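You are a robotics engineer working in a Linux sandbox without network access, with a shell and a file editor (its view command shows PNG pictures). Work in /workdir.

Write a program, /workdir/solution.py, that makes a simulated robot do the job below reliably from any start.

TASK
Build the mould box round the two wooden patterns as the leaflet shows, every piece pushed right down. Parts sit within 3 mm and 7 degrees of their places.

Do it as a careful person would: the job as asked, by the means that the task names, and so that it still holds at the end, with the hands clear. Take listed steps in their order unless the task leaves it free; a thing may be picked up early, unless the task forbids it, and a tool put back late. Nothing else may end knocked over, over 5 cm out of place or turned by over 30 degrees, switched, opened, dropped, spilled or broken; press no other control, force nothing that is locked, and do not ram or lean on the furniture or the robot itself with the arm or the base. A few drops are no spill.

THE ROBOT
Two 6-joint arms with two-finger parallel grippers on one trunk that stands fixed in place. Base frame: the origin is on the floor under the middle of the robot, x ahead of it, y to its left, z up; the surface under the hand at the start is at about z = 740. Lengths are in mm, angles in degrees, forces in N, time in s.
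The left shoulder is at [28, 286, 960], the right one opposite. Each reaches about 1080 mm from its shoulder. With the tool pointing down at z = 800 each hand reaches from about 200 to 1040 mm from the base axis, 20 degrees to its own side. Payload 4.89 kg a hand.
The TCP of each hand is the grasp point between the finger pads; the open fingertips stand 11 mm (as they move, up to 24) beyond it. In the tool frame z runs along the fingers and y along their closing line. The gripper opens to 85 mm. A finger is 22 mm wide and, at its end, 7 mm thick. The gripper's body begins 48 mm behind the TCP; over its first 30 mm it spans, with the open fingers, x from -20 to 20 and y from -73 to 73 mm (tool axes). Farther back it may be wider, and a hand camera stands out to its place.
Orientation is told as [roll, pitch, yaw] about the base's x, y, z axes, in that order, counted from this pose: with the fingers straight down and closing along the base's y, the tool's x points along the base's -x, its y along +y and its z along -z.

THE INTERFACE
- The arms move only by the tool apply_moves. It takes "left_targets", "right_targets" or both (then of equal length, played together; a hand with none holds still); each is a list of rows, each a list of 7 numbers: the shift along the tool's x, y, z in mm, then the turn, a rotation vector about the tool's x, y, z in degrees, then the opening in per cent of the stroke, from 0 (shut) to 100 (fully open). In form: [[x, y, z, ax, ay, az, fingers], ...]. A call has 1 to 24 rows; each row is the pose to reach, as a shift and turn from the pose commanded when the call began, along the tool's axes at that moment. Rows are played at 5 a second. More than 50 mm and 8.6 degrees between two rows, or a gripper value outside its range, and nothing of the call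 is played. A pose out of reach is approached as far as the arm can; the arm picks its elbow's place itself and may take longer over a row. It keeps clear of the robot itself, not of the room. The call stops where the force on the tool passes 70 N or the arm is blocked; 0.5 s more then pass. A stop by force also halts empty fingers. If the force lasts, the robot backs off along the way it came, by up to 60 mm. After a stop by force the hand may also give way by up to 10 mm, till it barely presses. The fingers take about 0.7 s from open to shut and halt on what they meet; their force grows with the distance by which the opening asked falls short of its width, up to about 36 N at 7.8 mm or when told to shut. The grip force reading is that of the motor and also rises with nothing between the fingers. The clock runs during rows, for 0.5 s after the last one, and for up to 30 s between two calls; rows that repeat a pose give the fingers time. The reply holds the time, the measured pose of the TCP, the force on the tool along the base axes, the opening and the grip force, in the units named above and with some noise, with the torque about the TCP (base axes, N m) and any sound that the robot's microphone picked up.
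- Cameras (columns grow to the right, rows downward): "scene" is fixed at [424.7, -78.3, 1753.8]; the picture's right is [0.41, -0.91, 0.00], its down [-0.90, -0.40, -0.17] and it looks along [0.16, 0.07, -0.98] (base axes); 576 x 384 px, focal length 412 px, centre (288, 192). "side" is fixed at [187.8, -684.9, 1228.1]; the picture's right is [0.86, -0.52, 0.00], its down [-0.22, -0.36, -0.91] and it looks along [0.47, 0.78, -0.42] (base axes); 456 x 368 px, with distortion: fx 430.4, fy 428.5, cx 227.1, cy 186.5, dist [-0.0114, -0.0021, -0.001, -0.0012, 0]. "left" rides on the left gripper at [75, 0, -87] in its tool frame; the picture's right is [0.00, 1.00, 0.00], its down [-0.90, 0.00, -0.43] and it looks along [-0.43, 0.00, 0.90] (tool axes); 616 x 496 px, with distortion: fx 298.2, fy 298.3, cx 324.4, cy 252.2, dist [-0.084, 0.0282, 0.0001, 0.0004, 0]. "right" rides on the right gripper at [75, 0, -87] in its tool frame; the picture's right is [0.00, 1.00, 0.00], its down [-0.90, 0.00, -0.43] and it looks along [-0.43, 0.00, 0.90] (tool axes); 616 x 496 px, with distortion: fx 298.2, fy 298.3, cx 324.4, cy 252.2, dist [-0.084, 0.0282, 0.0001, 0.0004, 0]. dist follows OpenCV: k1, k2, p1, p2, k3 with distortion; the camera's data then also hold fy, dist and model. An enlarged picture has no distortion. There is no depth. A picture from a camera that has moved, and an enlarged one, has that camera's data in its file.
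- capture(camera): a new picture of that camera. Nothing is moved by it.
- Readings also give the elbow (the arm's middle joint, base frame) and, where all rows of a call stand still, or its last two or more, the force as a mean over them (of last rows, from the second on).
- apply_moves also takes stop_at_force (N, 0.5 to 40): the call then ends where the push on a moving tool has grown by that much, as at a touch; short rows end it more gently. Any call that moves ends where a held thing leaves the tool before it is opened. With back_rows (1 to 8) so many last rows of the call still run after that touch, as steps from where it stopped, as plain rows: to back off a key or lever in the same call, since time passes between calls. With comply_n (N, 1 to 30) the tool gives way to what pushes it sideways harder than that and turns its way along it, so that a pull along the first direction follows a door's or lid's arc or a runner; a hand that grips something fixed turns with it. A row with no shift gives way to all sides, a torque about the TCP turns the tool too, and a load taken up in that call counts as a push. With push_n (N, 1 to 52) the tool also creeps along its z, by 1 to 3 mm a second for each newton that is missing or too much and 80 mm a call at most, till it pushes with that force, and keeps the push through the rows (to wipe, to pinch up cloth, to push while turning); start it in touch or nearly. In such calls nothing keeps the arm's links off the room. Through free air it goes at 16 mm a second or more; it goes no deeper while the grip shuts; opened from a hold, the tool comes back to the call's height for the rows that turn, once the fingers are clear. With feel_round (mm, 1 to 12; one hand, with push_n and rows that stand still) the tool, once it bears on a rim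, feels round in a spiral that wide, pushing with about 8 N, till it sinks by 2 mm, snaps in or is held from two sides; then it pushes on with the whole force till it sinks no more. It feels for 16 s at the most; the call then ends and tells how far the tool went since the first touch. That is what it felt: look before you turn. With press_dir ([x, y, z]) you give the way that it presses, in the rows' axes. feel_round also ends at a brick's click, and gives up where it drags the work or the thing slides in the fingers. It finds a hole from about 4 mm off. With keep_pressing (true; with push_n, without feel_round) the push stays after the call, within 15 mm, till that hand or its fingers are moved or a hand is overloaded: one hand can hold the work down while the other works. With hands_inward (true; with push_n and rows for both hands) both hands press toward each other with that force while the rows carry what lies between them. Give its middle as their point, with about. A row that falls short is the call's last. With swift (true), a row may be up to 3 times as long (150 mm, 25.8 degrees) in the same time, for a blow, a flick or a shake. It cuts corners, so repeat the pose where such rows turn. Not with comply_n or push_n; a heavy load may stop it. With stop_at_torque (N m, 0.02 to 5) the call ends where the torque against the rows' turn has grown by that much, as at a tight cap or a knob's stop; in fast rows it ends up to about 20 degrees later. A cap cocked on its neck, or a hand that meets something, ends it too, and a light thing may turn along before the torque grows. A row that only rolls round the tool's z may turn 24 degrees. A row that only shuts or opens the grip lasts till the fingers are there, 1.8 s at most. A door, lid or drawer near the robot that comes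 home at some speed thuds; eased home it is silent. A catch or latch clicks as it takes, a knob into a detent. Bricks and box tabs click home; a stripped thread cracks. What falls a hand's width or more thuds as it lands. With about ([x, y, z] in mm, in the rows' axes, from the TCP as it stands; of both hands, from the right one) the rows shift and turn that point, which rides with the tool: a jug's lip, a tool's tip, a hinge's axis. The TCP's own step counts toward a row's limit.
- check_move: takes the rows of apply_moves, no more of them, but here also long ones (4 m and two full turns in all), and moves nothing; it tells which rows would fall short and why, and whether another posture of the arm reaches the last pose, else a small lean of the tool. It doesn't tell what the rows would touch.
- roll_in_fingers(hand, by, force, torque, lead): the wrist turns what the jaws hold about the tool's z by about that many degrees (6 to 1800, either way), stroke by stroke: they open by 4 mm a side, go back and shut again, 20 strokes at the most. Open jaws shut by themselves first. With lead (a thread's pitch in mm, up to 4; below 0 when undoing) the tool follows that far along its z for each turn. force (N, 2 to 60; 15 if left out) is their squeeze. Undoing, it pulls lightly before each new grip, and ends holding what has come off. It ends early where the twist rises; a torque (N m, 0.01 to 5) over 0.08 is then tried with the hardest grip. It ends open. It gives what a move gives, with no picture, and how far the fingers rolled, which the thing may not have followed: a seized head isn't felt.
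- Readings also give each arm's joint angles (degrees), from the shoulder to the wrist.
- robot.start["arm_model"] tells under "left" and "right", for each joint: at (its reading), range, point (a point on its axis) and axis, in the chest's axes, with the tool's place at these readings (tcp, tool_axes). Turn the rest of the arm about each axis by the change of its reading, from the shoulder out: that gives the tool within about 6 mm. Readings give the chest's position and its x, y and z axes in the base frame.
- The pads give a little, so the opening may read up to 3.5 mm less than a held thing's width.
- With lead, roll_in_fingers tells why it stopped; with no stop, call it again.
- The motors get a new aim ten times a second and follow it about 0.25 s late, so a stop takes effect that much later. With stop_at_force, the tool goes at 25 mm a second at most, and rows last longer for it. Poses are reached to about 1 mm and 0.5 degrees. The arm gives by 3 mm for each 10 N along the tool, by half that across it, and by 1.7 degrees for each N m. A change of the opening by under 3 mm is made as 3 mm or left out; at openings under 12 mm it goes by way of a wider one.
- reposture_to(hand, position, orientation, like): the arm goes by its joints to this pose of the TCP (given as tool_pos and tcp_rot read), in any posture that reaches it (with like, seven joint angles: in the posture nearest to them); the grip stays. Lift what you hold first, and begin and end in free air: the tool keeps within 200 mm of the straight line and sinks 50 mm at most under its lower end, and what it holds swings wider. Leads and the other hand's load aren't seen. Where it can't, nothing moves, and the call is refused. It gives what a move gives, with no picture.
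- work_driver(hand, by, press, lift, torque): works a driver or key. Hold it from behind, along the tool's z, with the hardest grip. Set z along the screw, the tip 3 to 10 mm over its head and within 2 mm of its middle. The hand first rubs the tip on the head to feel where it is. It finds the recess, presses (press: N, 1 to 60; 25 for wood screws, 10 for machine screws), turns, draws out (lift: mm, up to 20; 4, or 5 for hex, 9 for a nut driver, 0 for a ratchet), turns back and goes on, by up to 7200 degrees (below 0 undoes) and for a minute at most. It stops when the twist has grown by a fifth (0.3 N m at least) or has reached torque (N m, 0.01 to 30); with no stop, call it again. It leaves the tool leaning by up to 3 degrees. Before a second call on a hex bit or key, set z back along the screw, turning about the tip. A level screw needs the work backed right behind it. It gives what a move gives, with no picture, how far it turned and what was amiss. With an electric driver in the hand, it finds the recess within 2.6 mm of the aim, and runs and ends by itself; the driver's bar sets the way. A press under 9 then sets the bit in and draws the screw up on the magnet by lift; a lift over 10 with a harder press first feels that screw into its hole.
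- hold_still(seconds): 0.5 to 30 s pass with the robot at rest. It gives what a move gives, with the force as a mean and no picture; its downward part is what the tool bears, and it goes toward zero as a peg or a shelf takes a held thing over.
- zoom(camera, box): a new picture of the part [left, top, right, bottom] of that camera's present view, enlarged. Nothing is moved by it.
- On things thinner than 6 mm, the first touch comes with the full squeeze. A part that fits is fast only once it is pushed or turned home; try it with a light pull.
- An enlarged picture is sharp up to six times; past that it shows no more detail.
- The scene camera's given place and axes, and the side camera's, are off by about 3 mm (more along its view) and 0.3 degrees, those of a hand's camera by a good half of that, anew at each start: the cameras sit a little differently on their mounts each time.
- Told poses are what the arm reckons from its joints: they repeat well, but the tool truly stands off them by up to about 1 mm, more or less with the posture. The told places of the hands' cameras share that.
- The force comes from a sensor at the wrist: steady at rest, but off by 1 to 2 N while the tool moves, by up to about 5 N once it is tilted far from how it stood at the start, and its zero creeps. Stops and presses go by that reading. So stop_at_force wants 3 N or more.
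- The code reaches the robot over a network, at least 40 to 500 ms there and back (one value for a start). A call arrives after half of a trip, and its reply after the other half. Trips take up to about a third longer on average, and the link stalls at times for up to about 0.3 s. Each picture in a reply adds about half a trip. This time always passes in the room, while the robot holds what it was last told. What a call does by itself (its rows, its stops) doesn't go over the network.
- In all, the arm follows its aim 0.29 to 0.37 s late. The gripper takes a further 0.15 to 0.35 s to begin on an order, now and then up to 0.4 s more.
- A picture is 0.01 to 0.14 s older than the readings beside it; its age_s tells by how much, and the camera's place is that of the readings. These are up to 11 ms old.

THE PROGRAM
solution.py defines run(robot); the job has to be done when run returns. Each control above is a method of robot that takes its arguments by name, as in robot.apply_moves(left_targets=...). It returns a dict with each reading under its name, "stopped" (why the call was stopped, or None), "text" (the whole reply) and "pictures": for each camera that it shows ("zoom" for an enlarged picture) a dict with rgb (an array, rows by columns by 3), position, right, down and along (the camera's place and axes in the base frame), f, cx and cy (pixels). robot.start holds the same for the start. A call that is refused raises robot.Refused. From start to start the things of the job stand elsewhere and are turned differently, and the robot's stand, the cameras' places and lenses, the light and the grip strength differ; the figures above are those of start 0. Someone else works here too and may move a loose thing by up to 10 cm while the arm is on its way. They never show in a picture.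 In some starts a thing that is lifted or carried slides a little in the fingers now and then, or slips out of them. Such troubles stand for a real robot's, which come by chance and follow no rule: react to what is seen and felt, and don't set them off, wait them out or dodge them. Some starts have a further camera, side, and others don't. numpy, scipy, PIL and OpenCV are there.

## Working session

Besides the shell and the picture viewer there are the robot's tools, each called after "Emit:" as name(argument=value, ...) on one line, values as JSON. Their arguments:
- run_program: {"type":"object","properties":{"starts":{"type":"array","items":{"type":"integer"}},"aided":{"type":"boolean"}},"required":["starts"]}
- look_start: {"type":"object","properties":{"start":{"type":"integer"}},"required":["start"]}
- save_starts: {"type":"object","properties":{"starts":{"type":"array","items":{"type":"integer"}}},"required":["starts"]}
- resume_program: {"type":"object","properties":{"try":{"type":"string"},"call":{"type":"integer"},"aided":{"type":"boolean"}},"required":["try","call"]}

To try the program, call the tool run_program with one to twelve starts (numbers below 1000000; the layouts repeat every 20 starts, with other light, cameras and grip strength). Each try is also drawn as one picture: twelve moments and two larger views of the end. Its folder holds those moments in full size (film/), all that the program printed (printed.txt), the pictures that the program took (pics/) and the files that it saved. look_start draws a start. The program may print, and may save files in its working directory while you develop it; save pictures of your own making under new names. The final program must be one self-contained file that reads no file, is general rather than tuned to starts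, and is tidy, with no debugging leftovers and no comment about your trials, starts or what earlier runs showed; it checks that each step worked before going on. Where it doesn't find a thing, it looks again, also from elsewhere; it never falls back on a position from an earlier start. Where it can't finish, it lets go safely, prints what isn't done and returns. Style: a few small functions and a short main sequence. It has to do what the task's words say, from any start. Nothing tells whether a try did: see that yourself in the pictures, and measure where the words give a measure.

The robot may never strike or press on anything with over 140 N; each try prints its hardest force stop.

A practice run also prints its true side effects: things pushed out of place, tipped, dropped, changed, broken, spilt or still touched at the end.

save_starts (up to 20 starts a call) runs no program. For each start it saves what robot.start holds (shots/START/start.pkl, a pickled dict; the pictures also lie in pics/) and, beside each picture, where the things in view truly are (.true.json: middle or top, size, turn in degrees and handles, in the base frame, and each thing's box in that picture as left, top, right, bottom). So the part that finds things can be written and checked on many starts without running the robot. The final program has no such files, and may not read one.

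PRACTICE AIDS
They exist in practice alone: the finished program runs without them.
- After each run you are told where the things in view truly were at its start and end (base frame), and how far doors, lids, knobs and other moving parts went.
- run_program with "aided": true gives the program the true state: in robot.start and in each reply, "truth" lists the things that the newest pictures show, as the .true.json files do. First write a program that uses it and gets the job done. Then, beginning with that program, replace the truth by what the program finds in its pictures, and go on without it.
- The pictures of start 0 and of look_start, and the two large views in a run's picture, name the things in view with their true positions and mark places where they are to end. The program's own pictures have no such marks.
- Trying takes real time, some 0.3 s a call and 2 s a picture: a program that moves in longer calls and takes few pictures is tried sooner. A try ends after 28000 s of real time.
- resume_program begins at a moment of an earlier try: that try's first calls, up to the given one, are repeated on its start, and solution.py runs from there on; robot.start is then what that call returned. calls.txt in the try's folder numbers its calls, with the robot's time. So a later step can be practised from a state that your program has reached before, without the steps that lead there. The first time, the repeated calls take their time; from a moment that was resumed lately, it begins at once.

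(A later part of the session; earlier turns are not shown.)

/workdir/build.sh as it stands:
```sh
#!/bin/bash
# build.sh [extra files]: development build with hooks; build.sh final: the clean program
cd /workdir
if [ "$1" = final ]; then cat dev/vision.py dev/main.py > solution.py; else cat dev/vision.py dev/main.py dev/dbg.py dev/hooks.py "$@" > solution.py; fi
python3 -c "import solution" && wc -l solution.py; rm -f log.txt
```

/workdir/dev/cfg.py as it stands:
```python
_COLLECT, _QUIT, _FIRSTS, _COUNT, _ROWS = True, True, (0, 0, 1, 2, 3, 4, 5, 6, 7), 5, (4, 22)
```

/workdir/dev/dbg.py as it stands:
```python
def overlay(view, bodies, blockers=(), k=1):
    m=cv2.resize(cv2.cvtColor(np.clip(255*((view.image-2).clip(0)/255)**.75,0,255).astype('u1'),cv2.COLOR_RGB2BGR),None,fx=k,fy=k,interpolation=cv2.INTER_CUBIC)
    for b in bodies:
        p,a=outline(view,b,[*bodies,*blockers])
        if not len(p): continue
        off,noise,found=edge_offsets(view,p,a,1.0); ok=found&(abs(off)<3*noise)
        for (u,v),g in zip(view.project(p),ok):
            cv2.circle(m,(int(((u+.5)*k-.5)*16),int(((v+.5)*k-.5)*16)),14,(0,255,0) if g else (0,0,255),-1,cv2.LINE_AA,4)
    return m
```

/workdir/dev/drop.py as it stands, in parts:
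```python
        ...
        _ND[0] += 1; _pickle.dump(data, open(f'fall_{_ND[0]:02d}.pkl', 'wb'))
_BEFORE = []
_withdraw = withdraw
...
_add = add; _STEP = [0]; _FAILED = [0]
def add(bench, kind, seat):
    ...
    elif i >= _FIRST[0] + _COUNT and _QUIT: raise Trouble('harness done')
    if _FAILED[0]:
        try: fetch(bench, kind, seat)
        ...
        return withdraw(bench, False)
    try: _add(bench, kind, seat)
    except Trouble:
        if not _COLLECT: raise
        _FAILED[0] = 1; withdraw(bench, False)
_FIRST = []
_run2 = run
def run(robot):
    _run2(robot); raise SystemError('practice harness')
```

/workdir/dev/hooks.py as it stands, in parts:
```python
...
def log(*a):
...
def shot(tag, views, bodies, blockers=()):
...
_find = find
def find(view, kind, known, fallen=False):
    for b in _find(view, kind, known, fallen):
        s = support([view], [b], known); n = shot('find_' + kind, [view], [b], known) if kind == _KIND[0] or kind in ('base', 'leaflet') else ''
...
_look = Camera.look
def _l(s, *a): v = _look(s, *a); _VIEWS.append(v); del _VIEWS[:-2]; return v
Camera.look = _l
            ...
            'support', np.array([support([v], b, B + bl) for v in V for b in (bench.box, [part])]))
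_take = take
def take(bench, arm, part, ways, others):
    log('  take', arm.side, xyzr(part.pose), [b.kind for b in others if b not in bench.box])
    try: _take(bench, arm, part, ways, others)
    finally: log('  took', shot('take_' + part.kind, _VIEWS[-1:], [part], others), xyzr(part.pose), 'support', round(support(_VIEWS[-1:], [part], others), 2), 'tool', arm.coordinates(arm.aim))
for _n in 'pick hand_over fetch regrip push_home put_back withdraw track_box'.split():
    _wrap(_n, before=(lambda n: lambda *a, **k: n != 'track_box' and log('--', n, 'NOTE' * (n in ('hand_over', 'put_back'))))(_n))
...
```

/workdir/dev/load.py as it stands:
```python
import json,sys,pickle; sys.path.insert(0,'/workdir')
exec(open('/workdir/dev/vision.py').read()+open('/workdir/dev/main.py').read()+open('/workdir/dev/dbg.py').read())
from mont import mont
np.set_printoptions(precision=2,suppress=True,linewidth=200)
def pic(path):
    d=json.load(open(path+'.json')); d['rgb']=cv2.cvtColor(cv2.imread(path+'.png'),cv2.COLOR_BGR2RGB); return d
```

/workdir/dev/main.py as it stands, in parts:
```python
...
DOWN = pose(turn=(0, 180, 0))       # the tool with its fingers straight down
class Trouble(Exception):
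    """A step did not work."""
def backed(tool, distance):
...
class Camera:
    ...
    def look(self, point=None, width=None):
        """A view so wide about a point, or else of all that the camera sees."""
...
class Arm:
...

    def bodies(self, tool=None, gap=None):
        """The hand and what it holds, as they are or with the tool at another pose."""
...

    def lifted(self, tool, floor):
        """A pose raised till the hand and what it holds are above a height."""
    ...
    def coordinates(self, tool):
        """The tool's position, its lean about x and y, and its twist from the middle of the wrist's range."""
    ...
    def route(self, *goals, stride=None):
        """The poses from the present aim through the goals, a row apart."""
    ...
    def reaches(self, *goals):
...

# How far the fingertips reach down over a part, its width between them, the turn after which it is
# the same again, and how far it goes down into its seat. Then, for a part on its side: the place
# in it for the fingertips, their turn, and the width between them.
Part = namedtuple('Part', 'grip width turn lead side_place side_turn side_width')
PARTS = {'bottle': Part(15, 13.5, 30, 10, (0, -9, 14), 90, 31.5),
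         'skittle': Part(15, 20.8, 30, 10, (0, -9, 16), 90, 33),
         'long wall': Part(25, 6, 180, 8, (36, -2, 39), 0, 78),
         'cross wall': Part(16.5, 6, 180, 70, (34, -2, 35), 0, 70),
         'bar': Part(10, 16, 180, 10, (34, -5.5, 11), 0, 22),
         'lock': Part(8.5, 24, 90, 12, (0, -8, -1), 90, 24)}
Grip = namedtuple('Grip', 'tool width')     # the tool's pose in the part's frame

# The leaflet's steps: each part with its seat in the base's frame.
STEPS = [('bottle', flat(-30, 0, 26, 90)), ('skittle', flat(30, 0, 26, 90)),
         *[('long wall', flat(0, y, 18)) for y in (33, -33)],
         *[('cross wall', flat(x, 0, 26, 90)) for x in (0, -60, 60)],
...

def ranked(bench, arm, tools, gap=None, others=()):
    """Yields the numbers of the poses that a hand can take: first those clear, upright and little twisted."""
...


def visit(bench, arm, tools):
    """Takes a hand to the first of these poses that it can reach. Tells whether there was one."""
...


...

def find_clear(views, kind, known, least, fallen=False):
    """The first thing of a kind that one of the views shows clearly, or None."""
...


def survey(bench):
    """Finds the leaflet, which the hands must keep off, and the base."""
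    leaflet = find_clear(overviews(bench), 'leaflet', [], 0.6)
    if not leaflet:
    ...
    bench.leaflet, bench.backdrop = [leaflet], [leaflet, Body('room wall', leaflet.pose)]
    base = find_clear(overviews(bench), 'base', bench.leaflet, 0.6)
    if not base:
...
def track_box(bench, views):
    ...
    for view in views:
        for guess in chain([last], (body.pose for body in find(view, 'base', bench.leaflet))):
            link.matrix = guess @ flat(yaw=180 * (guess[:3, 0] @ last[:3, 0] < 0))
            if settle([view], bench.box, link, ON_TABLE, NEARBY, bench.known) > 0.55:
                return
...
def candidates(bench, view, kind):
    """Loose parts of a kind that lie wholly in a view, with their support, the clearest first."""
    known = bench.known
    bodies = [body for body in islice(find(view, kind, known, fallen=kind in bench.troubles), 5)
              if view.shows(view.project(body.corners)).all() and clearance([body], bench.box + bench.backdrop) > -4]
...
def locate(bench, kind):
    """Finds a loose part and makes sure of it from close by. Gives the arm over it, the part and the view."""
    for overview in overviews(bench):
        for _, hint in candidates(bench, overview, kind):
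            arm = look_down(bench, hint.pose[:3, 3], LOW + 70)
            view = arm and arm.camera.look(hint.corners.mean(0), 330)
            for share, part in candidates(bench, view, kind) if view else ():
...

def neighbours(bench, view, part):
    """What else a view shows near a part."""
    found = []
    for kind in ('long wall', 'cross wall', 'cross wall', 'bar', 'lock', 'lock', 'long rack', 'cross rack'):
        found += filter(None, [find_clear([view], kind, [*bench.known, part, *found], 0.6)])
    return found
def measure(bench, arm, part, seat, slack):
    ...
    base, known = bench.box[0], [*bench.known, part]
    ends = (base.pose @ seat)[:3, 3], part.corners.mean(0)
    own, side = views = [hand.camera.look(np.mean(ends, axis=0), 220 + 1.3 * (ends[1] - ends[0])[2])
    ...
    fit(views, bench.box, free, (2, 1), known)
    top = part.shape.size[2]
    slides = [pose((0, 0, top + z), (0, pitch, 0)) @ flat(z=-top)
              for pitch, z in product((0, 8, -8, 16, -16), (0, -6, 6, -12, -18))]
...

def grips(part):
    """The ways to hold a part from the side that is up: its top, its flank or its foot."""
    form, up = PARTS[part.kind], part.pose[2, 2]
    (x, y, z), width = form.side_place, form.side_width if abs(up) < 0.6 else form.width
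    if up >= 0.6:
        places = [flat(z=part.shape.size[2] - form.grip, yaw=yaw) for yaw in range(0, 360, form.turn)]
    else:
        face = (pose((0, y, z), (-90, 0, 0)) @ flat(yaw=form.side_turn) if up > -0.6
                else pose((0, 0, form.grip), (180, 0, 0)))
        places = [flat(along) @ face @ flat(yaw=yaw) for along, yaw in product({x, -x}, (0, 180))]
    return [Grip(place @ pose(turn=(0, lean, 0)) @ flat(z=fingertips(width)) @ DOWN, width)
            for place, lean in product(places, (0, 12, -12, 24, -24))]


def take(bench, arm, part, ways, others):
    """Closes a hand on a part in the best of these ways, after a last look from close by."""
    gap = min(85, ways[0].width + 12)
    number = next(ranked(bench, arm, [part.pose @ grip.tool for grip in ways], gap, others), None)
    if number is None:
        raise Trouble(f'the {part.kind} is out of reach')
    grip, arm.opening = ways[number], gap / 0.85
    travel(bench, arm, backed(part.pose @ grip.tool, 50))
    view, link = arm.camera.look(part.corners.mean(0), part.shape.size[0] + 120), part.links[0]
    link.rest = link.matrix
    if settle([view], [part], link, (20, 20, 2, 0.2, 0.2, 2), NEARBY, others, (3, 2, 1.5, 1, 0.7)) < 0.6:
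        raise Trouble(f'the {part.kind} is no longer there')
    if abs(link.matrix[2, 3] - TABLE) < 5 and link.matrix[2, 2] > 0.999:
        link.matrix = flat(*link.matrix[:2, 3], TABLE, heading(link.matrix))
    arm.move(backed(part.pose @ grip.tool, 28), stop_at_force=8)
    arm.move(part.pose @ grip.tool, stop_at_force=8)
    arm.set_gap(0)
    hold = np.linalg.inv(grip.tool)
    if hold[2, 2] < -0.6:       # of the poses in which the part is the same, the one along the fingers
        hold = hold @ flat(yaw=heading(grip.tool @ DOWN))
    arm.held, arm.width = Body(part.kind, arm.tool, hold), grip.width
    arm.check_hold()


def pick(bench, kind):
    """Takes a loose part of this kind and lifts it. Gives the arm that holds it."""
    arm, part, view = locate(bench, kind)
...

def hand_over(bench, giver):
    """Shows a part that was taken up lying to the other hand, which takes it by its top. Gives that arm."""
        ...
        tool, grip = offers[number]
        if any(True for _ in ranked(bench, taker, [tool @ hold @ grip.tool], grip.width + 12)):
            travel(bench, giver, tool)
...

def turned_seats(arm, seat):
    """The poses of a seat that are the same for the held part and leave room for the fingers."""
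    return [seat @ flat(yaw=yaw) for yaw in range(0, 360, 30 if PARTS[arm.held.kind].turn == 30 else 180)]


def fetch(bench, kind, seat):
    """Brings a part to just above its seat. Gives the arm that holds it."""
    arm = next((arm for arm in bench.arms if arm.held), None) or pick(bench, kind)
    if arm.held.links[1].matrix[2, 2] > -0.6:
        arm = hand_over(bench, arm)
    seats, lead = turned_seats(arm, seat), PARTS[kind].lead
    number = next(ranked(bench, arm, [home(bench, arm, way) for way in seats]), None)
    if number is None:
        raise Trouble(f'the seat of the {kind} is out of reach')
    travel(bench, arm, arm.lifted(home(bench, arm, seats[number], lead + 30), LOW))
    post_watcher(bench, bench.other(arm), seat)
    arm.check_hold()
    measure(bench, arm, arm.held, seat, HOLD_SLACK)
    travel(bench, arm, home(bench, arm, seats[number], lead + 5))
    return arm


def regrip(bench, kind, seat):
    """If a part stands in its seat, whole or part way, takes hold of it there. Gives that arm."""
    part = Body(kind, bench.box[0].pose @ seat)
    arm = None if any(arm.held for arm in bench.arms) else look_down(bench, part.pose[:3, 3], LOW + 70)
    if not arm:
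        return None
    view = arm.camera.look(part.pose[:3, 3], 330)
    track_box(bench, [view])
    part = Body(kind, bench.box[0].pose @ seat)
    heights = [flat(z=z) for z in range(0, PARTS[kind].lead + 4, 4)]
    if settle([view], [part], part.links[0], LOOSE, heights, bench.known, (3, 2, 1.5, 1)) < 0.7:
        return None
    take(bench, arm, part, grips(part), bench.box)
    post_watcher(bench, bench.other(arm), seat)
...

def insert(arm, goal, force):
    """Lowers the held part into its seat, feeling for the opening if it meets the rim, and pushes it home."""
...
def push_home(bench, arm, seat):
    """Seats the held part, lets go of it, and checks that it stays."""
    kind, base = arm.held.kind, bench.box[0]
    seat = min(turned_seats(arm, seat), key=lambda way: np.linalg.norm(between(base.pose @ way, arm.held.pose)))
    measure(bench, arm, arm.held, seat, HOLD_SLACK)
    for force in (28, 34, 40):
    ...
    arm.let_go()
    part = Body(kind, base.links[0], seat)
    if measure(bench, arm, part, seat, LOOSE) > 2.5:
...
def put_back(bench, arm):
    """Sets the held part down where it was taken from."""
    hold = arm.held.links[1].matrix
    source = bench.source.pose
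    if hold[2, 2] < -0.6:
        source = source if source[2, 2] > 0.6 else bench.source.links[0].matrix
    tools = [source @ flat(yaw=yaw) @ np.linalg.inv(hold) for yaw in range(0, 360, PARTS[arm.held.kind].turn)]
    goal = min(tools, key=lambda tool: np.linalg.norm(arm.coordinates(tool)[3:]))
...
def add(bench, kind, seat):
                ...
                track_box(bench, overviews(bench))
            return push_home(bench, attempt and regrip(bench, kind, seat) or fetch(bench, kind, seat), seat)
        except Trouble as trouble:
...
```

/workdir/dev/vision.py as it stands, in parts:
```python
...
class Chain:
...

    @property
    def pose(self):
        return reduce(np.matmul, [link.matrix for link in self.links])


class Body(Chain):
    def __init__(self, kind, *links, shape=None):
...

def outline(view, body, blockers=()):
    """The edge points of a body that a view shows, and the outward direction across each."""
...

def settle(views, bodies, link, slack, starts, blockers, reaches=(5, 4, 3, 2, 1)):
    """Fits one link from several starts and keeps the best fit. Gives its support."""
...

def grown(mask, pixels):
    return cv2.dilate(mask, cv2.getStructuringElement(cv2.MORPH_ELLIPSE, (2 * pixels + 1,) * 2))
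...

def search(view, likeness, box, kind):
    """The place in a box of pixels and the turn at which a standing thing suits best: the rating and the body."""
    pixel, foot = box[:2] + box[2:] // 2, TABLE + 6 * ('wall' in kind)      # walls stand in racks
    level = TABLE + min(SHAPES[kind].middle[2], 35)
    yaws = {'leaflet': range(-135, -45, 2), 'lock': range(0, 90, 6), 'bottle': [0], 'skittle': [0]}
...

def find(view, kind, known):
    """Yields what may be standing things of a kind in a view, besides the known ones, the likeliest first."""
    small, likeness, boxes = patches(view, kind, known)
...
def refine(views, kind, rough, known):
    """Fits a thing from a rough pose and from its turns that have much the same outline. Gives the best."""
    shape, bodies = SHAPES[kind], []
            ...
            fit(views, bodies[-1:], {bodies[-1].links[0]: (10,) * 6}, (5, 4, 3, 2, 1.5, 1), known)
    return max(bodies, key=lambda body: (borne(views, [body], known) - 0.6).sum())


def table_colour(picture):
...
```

```bash
cd /workdir && python3 - <<'E'
def cut(s,a,b,new):
    i=s.index(a); j=s.index(b,i); return s[:i]+new+s[j:]
def rep(s,a,b):
    assert s.count(a)==1,(a,s.count(a)); return s.replace(a,b)
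p='dev/vision.py'; s=open(p).read()
s=cut(s,'def settle(','def grown(','''def best_fit(fits):
    """Of pairs of a support and a fit: the first that is beyond doubt, or else the best."""
    best = -1, None
    for share, result in fits:
        if share > best[0]:
            best = share, result
        if share > 0.85:
            break
    return best


def settle(views, bodies, link, slack, starts, blockers, reaches=(5, 4, 3, 2, 1)):
    """Fits one link from several starts and keeps the best fit. Gives its support."""
    def fitted(start):
        link.matrix = start
        fit(views, bodies, {link: slack}, reaches, blockers)
        return support(views, bodies, blockers), link.matrix

    share, link.matrix = best_fit(map(fitted, link.matrix @ starts))
    return share


# ---------------------------------------------------------------- finding things in pictures

''')
s=rep(s,"def outline(view","# ---------------------------------------------------------------- fitting edges\n\ndef outline(view")
s=rep(s,"""    pixel, foot = box[:2] + box[2:] // 2, TABLE + 6 * ('wall' in kind)      # walls stand in racks
""","""    pixel, foot = box[:2] + box[2:] // 2, footing(kind)
""")
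s=rep(s,"def search(",'''def spots(view, kind, known, near):
    """The places where a view shows a kind's colour, the nearest to a point first."""
    small, _, boxes = patches(view, kind, known)
    places = [small.onto(box[None, :2] + box[2:] / 2, TABLE + 40)[0] for box in boxes]
    return sorted(places, key=lambda place: np.linalg.norm(place - near))


def footing(kind):
    """The height at which a thing stands: walls stand in racks."""
    return TABLE + 6 if 'wall' in kind else TABLE


def search(''')
s=rep(s,'''    """Fits a thing from a rough pose and from its turns that have much the same outline. Gives the best."""''','''    """Fits a thing from a rough pose and from the turns of it that look much alike. Gives support and body."""''')
s=rep(s,'''    return max(bodies, key=lambda body: (borne(views, [body], known) - 0.6).sum())

''','''    best = max(bodies, key=lambda body: (borne(views, [body], known) - 0.6).sum())
    possible = best.corners[:, 2].min() > TABLE - 6 and clearance([best], known) > -6
    return possible * support(views, [best], known), best


def find_fallen(views, kind, known, near):
    """The thing of a kind, any way up, that several views show nearest to a point, or None."""
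    standing = list(find(views[0], kind, known))
    for place in spots(views[0], kind, known, near):
        roughs = chain((body.pose for body in standing if np.linalg.norm(body.middle - place) < 70),
                       (guess(views, kind, known, place, seed) for seed in range(4)))
        share, body = best_fit(refine(views, kind, rough, known) for rough in roughs)
        if share > 0.6:
            return body
    return None

''')
open(p,'w').write(s)

p='dev/main.py'; s=open(p).read()
s=cut(s,'# How far the fingertips reach','# The leaflet','''# How far the fingertips reach down over a part, its width between them, the turn after which it is
# the same again, and how far it goes down into its seat. Then, for a part on its side: the places
# in it for the fingertips, their turn, and the width between them.
Part = namedtuple('Part', 'grip width turn lead side_places side_turn side_width')
PARTS = {'bottle': Part(15, 13.5, 30, 10, [(0, -9, 14)], 90, 31.5),
         'skittle': Part(15, 20.8, 30, 10, [(0, -9, 16)], 90, 33),
         'long wall': Part(25, 6, 180, 8, grid((36, -36, 68, -68), [-2], [39]), 0, 78),
         'cross wall': Part(16.5, 6, 180, 70, grid((34, -34), [-2], [35]), 0, 70),
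         'bar': Part(10, 16, 180, 10, grid((34, -34, 60, -60), [-5.5], [11]), 0, 22),
         'lock': Part(8.5, 24, 90, 12, [(0, -8, -1)], 90, 24)}

# A way to hold a part: the tool's pose in the part's frame, the part's in the tool's, and the width held.
Grip = namedtuple('Grip', 'tool hold width')

''')
s=cut(s,'def ranked(','def visit(','''def ranked(bench, arm, tools, gaps=None, others=()):
    """Yields the numbers of the poses that a hand can take: first those clear, upright and little twisted."""
    costs = {}
    for number, tool in enumerate(tools):
        (*lean, twist), bodies = arm.coordinates(tool)[3:], arm.bodies(tool, gaps and gaps[number])
        if abs(twist) < 140 and bodies[0].corners[:, 2].min() > TABLE - 1 and clearance(bodies, bench.backdrop) > 5:
            room = clearance(bodies[:1], others)
            if room > -1:
                costs[number] = round(abs(twist) / 50 + np.hypot(*lean) / 3 - min(room, 8), 1)
    for number in sorted(costs, key=costs.get):
        if arm.reaches(arm.lifted(tools[number], LOW), tools[number]):
            yield number


''')
s=cut(s,'def find_clear(','def survey(','''def find_clear(views, kind, known):
    """The first standing thing of a kind that one of the views shows clearly, or None."""
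    return next((body for view in views for body in islice(find(view, kind, known), 3)
                 if support([view], [body], known) > 0.6), None)


''')
s=rep(s,"'leaflet', [], 0.6)","'leaflet', [])"); s=rep(s,"bench.leaflet, 0.6)","bench.leaflet)"); s=rep(s,"*found], 0.6)","*found])")
s=rep(s,"find(view, kind, known, fallen=kind in bench.troubles)","find(view, kind, known)")
s=rep(s,'"""Loose parts of a kind that lie wholly','"""Loose parts of a kind that stand wholly')
s=rep(s,'"""Finds a loose part and makes','"""Finds a standing part and makes')
s=rep(s,"NEARBY, bench.known) > 0.55","NEARBY, bench.known) > 0.5")
s=s.replace("hint.corners.mean(0)","hint.middle").replace("part.corners.mean(0)","part.middle").replace("hint.pose[:3, 3]","hint.middle")
s=rep(s,"def neighbours(",'''def views_round(bench, arm, place):
    """Views of a place from where a hand is, and from either side of that."""
    start, views = arm.aim, [arm.camera.look(place, 360)]
    for y in (-90, 90):
        if visit(bench, arm, [shifted(start, x, y) for x in (70, 0, -70)]):
            views.append(arm.camera.look(place, 360))
    return views


def locate_fallen(bench, kind):
    """Finds a part that may lie any way up, on the box first. Gives the arm over it, the part and a view."""
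    middle, fixed = bench.box[0].middle, bench.leaflet + bench.box
    elsewhere = (place for overview in overviews(bench) for place in spots(overview, kind, bench.known, middle)
                 if np.linalg.norm(place - middle) > 100)
    for place in chain([middle], elsewhere):
        arm = look_down(bench, place, LOW + 120)
        views = views_round(bench, arm, place) if arm else []
        if place is middle:
            track_box(bench, views[::-1])
        part = len(views) > 1 and find_fallen(views, kind, fixed, middle)
        if part:
            return arm, part, views[-1]
    raise Trouble(f'no {kind} was found')


def neighbours(''')
s=rep(s,"for kind in ('long wall', 'cross wall', 'cross wall', 'bar', 'lock', 'lock', 'long rack', 'cross rack'):","for kind in [kind for kind, _ in STEPS[len(bench.box):]] + ['long rack', 'cross rack']:")
s=rep(s,'''    top = part.shape.size[2]
    slides = [pose((0, 0, top + z), (0, pitch, 0)) @ flat(z=-top)''','''    top, sunk = part.shape.size[2], max(0, (base.pose @ seat - part.pose)[2, 3])
    slides = [pose((0, 0, top + sunk + z), (0, pitch, 0)) @ flat(z=-top)''')
s=cut(s,'def grips(','def hand_over(','''def grips(part):
    """The ways to hold a part from above: by its top or, as it lies, by a flank, an end or its foot."""
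    form, (length, thickness, height) = PARTS[part.kind], part.shape.size
    faces = [(flat(z=height - form.grip), form.width)]
    for (x, y, z), yaw in product(form.side_places, (0, 180)):
        faces += [(pose((x, y, z), (-90, 0, 0)) @ flat(yaw=form.side_turn + yaw), form.side_width),
                  (pose((x, 0, form.grip), (180, 0, 0)) @ flat(yaw=yaw), thickness)]
    if 'wall' in part.kind:
        faces += [(pose((length / 2 - 16, 0, 25), (0, 90, 0)) @ flat(yaw=yaw), thickness) for yaw in (0, 180)]
    tools = [(face @ pose(turn=(0, lean, 0)) @ flat(z=fingertips(width)) @ DOWN, width)
             for (face, width), lean in product(faces, (0, 12, -12, 24, -24))]
    roll = np.degrees(np.arctan2(-part.pose[2, 0], part.pose[2, 1])) if form.turn == ROUND else 0
    ways = [Grip(flat(yaw=roll + yaw) @ tool, np.linalg.inv(tool), width)
            for (tool, width), yaw in product(tools, range(0, 360, form.turn))]
    return [grip for grip in ways if (part.pose @ grip.tool)[2, 2] < -0.5]


def confirm(arm, part, others):
    """Takes a last look at a part from close by. Gives its pose."""
    view, link = arm.camera.look(part.middle, part.shape.size[0] + 120), part.links[0]
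    link.rest = link.matrix
    if settle([view], [part], link, (20, 20, 2, 0.2, 0.2, 2), NEARBY, others, (3, 2, 1.5, 1, 0.7)) < 0.5:
        raise Trouble(f'the {part.kind} is no longer there')
    if abs(part.pose[2, 3] - footing(part.kind)) < 5 and part.pose[2, 2] > 0.995:
        return flat(*part.middle[:2], footing(part.kind), heading(part.pose))
    return part.pose


def take(bench, arm, part, ways, others):
    """Closes a hand on a part in the best of these ways. Gives the part's pose."""
    gaps = [min(85, grip.width + 12) for grip in ways]
    number = next(ranked(bench, arm, [part.pose @ grip.tool for grip in ways], gaps, others), None)
    if number is None:
        raise Trouble(f'the {part.kind} is out of reach')
    grip, arm.opening = ways[number], gaps[number] / 0.85
    growth = fingertips(grip.width) - fingertips(gaps[number])      # the fingers reach farther as they shut
    travel(bench, arm, backed(part.pose @ grip.tool, 50))
    place = confirm(arm, part, others)
    arm.move(backed(place @ grip.tool, 28), stop_at_force=8)
    touched = not arm.play(arm.route(backed(place @ grip.tool, -growth)), stop_at_force=8)
    if between(arm.aim, place @ grip.tool)[2] > 2:
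        raise Trouble(f'the fingers met something by the {part.kind}')
    arm.move(backed(arm.aim, growth + touched))
    arm.set_gap(0)
    arm.held, arm.width = Body(part.kind, arm.tool, grip.hold), grip.width
    arm.check_hold()
    return place


def pick(bench, kind):
    """Takes hold of a loose part of this kind. Gives the arm that holds it."""
    arm, part, view = (locate_fallen if kind in bench.troubles else locate)(bench, kind)
    bench.source = take(bench, arm, part, grips(part), bench.box + neighbours(bench, view, part))
    return arm


''')
s=rep(s,"[tool @ hold @ grip.tool], grip.width + 12)","[tool @ hold @ grip.tool], [grip.width + 12])")
s=rep(s,"Part = namedtuple(","ROUND = 30\nPart = namedtuple(")
s=s.replace("Part(15, 13.5, 30,","Part(15, 13.5, ROUND,").replace("Part(15, 20.8, 30,","Part(15, 20.8, ROUND,")
s=cut(s,'def turned_seats(','def insert(','''def turned_seats(arm, seat):
    """The poses of a seat that are the same for the held part and leave room for the fingers."""
    return [seat @ flat(yaw=yaw) for yaw in range(0, 360, ROUND if PARTS[arm.held.kind].turn == ROUND else 180)]


def nearest_seat(bench, arm, seat):
    """The turn of a seat that is nearest to the held part, and the part's shift and turn from it."""
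    return min(((way, between(bench.box[0].pose @ way, arm.held.pose)) for way in turned_seats(arm, seat)),
               key=lambda pair: np.linalg.norm(pair[1]))


def carry(bench, arm, seat):
    """Brings the held part to just above its seat, unless it stands in it. Gives the arm that then holds it."""
    lead, off = PARTS[arm.held.kind].lead, nearest_seat(bench, arm, seat)[1]
    if (abs(off) < (8, 8, lead + 3, 15, 15, 15)).all():
        post_watcher(bench, bench.other(arm), seat)
        return arm
    arm.move(shifted(arm.aim, z=20), stop_at_force=25)
    arm.move(arm.lifted(arm.aim, LOW))
    arm.check_hold()
    if not arm.upright:
        arm = hand_over(bench, arm)
    seats = turned_seats(arm, seat)
    number = next(ranked(bench, arm, [home(bench, arm, way) for way in seats]), None)
    if number is None:
        raise Trouble(f'the seat of the {arm.held.kind} is out of reach')
    travel(bench, arm, arm.lifted(home(bench, arm, seats[number], lead + 30), LOW))
    post_watcher(bench, bench.other(arm), seat)
    arm.check_hold()
    measure(bench, arm, arm.held, seat, HOLD_SLACK)
    travel(bench, arm, home(bench, arm, seats[number], lead + 5))
    return arm


''')
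s=rep(s,'''    kind, base = arm.held.kind, bench.box[0]
    seat = min(turned_seats(arm, seat), key=lambda way: np.linalg.norm(between(base.pose @ way, arm.held.pose)))
''','''    kind, seat = arm.held.kind, nearest_seat(bench, arm, seat)[0]
''')
s=rep(s,"part = Body(kind, base.links[0], seat)","part = Body(kind, bench.box[0].links[0], seat)")
s=rep(s,'''    hold = arm.held.links[1].matrix
    source = bench.source.pose
    if hold[2, 2] < -0.6:
        source = source if source[2, 2] > 0.6 else bench.source.links[0].matrix
''','''    hold, source = arm.held.links[1].matrix, bench.source
    if arm.upright and source[2, 2] < 0.5:
        source = flat(*source[:3, 3])
''')
s=rep(s,'''    def bodies(self, tool=None''','''    @property
    def upright(self):
        """Whether the held part is held by its top."""
        return self.held.links[1].matrix[2, 2] < -0.6

    def bodies(self, tool=None''')
s=rep(s,"return push_home(bench, attempt and regrip(bench, kind, seat) or fetch(bench, kind, seat), seat)","arm = next((arm for arm in bench.arms if arm.held), None) or pick(bench, kind)\n            return push_home(bench, carry(bench, arm, seat), seat)")
open(p,'w').write(s)

p='dev/hooks.py'; s=open(p).read()
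s=rep(s,"def find(view, kind, known, fallen=False):\n    for b in _find(view, kind, known, fallen):","def find(view, kind, known):\n    for b in _find(view, kind, known):")
s=rep(s,"try: _take(bench","try: return _take(bench")
s=rep(s,"'pick hand_over fetch regrip push_home","'pick hand_over carry locate_fallen push_home")
s=rep(s,"_take = take\n",'''_ff = find_fallen; _rf = refine
def refine(views, kind, rough, known):
    r = _rf(views, kind, rough, known); log('    refined', r[1].middle, 'tilt', round(np.degrees(np.arccos(min(1, r[1].pose[2, 2])))), 'sup %.2f' % r[0]); return r
def find_fallen(views, kind, known, near):
    b = _ff(views, kind, known, near)
    log('  FALLEN', shot('fallen_' + kind, views, [b] if b else [], known), b and (b.middle.round(1), 'tilt', round(np.degrees(np.arccos(min(1, b.pose[2, 2])))), 'sup %.2f' % support(views, [b], known), 'NOTE'))
    _pickle.dump((kind, near, [(b.kind, b.pose) for b in known], [(v.picture, v.links[1].matrix, v.table) for v in views]), open(f'views_{_N[0]:03d}.pkl', 'wb'))
    return b
_take = take
''')
s=rep(s,"v = _look(s, *a); _VIEWS","v = _look(s, *a); v.picture = s.robot.last['pictures']['zoom']; _VIEWS")
open(p,'w').write(s)

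p='dev/drop.py'; s=open(p).read()
s=cut(s,"    if new:\n","_BEFORE = []","")
s=cut(s,"    if _FAILED[0]:","_FIRST = []","    _add(bench, kind, seat)\n")
s=rep(s,"_FIRST = []\n","""_FIRST = []
_lf = locate_fallen; _MISS = [0]
def locate_fallen(bench, kind):
    try: return _lf(bench, kind)
    except Trouble as t:
        if 'was found' in str(t): raise bench.scene.robot.Refused('harness: not found')
        raise
""")
open(p,'w').write(s)
E
grep -n "check_hold\|def note\|\.note(" dev/main.py; ./build.sh dev/drop.py dev/cfg.py; sed -n 8,24p dev/drop.py
```

```text
37:        self.note(robot.start)
41:    def note(self, reply):
89:            self.note(reply)
101:                self.check_hold()
116:    def check_hold(self):
399:    arm.check_hold()
457:    arm.check_hold()
466:    arm.check_hold()
481:        arm.check_hold()
494:        arm.check_hold()
1238 solution.py
def _p(self, poses, **ways):
    if self.held and _DROP[0] is not None:
        if _DROP[0] < len(poses):
            k, _DROP[0] = _DROP[0], None
            rows = self.rows((poses + poses[-1:] * 3)[:k + 3])
            for r in rows[self.side + '_targets'][k:]: r[6] = min(100, (self.gap + 10) / .85)
            self.note(self.robot.apply_moves(**rows)); self.aim = self.tool.matrix
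            _play(self, [self.aim] * 2); _DROPPED[0] = self.aim[:3, 3].copy()
            log('NOTE dropped at', self.aim[:3, 3])
            self.check_hold()
            return False
        _DROP[0] -= len(poses)
    return _play(self, poses, **ways)
Arm.play = _p
def _collect(bench, kind):
    spy = bench.scene.robot; park(bench); bench.scene.look()
    data = {'kind': kind, 'scene': spy.last['pictures']['zoom'], 'scene_table': bench.scene.whole.table, 'views': [],
```

```bash
cd /workdir && cat > dev/t_fall.py <<'E'
exec(open('/workdir/dev/load.py').read())
import glob,time
for f in sorted(glob.glob('falls/%s*.pkl'%(sys.argv[1] if len(sys.argv)>1 else ''))):
    d=pickle.load(open(f,'rb'))
    views=[View(p,Link(e),table=t) for p,e,t,s,tool in d['views']]
    known=[Body(k,p) for k,p in d['box']]; t=d['new'][0]; kind=d['kind']; t0=time.time()
    b=find_fallen(views,kind,known,known[0].middle)
    print(f[6:12],kind,b and ('sup %.2f'%support(views,[b],known),'err',(b.middle-t['centre']).round(1),'tilt',round(np.degrees(np.arccos(b.pose[2,2]))),t['tilt'],len(grips(b))),'%.1fs'%(time.time()-t0),flush=True)
E
python3 dev/t_fall.py; echo "_COLLECT, _QUIT, _FIRSTS, _COUNT, _ROWS = True, True, (0, 0, 1, 2, 3, 4, 5, 6), 6, (4, 24)" > dev/cfg.py; ./build.sh dev/drop.py dev/cfg.py
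```

```text
100_01 long wall ('sup 0.73', 'err', array([ 0.1,  1.9, -0.6]), 'tilt', 28, 28, 10) 5.6s
101_01 bottle ('sup 0.68', 'err', array([ 1.7,  1.6, -1.2]), 'tilt', 86, 93, 34) 10.5s
102_01 cross wall ('sup 0.82', 'err', array([-1.8,  1.2,  2.8]), 'tilt', 16, 16, 10) 5.2s
103_01 skittle ('sup 0.91', 'err', array([ 1.1,  0.5, -0.1]), 'tilt', 97, 98, 42) 2.7s
103_02 long wall ('sup 0.92', 'err', array([-0.4,  1.1, -0.1]), 'tilt', 90, 90, 40) 1.9s
104_01 bottle None 9.8s
105_01 cross wall ('sup 0.95', 'err', array([-1. ,  0.5,  0.3]), 'tilt', 8, 8, 12) 1.7s
105_02 cross wall None 12.4s
105_03 cross wall ('sup 0.80', 'err', array([-0.4,  0.9,  1.1]), 'tilt', 89, 89, 20) 15.6s
105_04 cross wall None 16.7s
107_01 cross wall None 4.8s
107_02 cross wall ('sup 0.87', 'err', array([-1. , -0.4,  1. ]), 'tilt', 114, 114, 20) 1.7s
108_01 cross wall ('sup 0.95', 'err', array([-0.4,  0.8, -0.8]), 'tilt', 9, 9, 12) 2.0s
108_02 cross wall ('sup 0.85', 'err', array([-0.4,  1.1,  0.1]), 'tilt', 90, 90, 20) 3.8s
108_03 bar ('sup 0.99', 'err', array([ 0.8,  0.4, -0.3]), 'tilt', 1, 0, 10) 2.1s
108_04 lock ('sup 0.94', 'err', array([ 90.1, 127.3,  -0.7]), 'tilt', 2, 90, 20) 1.9s
108_05 lock ('sup 0.99', 'err', array([-0.3, -0.7, -0.6]), 'tilt', 91, 90, 10) 1.9s
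109_01 bottle ('sup 0.75', 'err', array([ 1.1, -1.1, -3.9]), 'tilt', 99, 95, 42) 10.2s
109_02 bottle None 0.0s
109_03 bottle ('sup 0.71', 'err', array([ 0.5, -1.6, -2.8]), 'tilt', 98, 95, 42) 12.3s
110_01 bottle None 7.6s
111_01 skittle ('sup 0.90', 'err', array([-1.2,  0.8, -0.2]), 'tilt', 97, 98, 42) 3.1s
111_02 long wall ('sup 0.75', 'err', array([-2. ,  0. ,  0.5]), 'tilt', 0, 0, 10) 5.5s
111_03 long wall ('sup 0.90', 'err', array([-1.3, -0.3,  0.7]), 'tilt', 88, 89, 40) 4.9s
1238 solution.py
```

```bash
cd /workdir && cat > /tmp/t.py <<'E'
exec(open('/workdir/dev/load.py').read())
ims=[]
for f in ('101_01','109_01','109_03'):
    d=pickle.load(open(f'falls/{f}.pkl','rb'))
    views=[View(p,Link(e),table=t) for p,e,t,s,tool in d['views']]; print([x[3] for x in d['views']],[x[1][:3,3] for x in d['views']])
    known=[Body(k,p) for k,p in d['box']]; t=d['new'][0]; kind=d['kind']
    b=find_fallen(views,kind,known,known[0].middle)
    for v in views:
        u,w=(v.project(b.middle)*4).astype(int); ims.append(overlay(v,[b],known,4)[w-260:w+260,u-300:u+300])
mont(ims,'/tmp/m.jpg',3)
E
python3 /tmp/t.py
```

```text
['left', 'left', 'right'] [array([0., 0., 0.]), array([0., 0., 0.]), array([0., 0., 0.])]
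['right', 'left', 'right'] [array([0., 0., 0.]), array([0., 0., 0.]), array([0., 0., 0.])]
['right', 'left', 'right'] [array([0., 0., 0.]), array([0., 0., 0.]), array([0., 0., 0.])]
```

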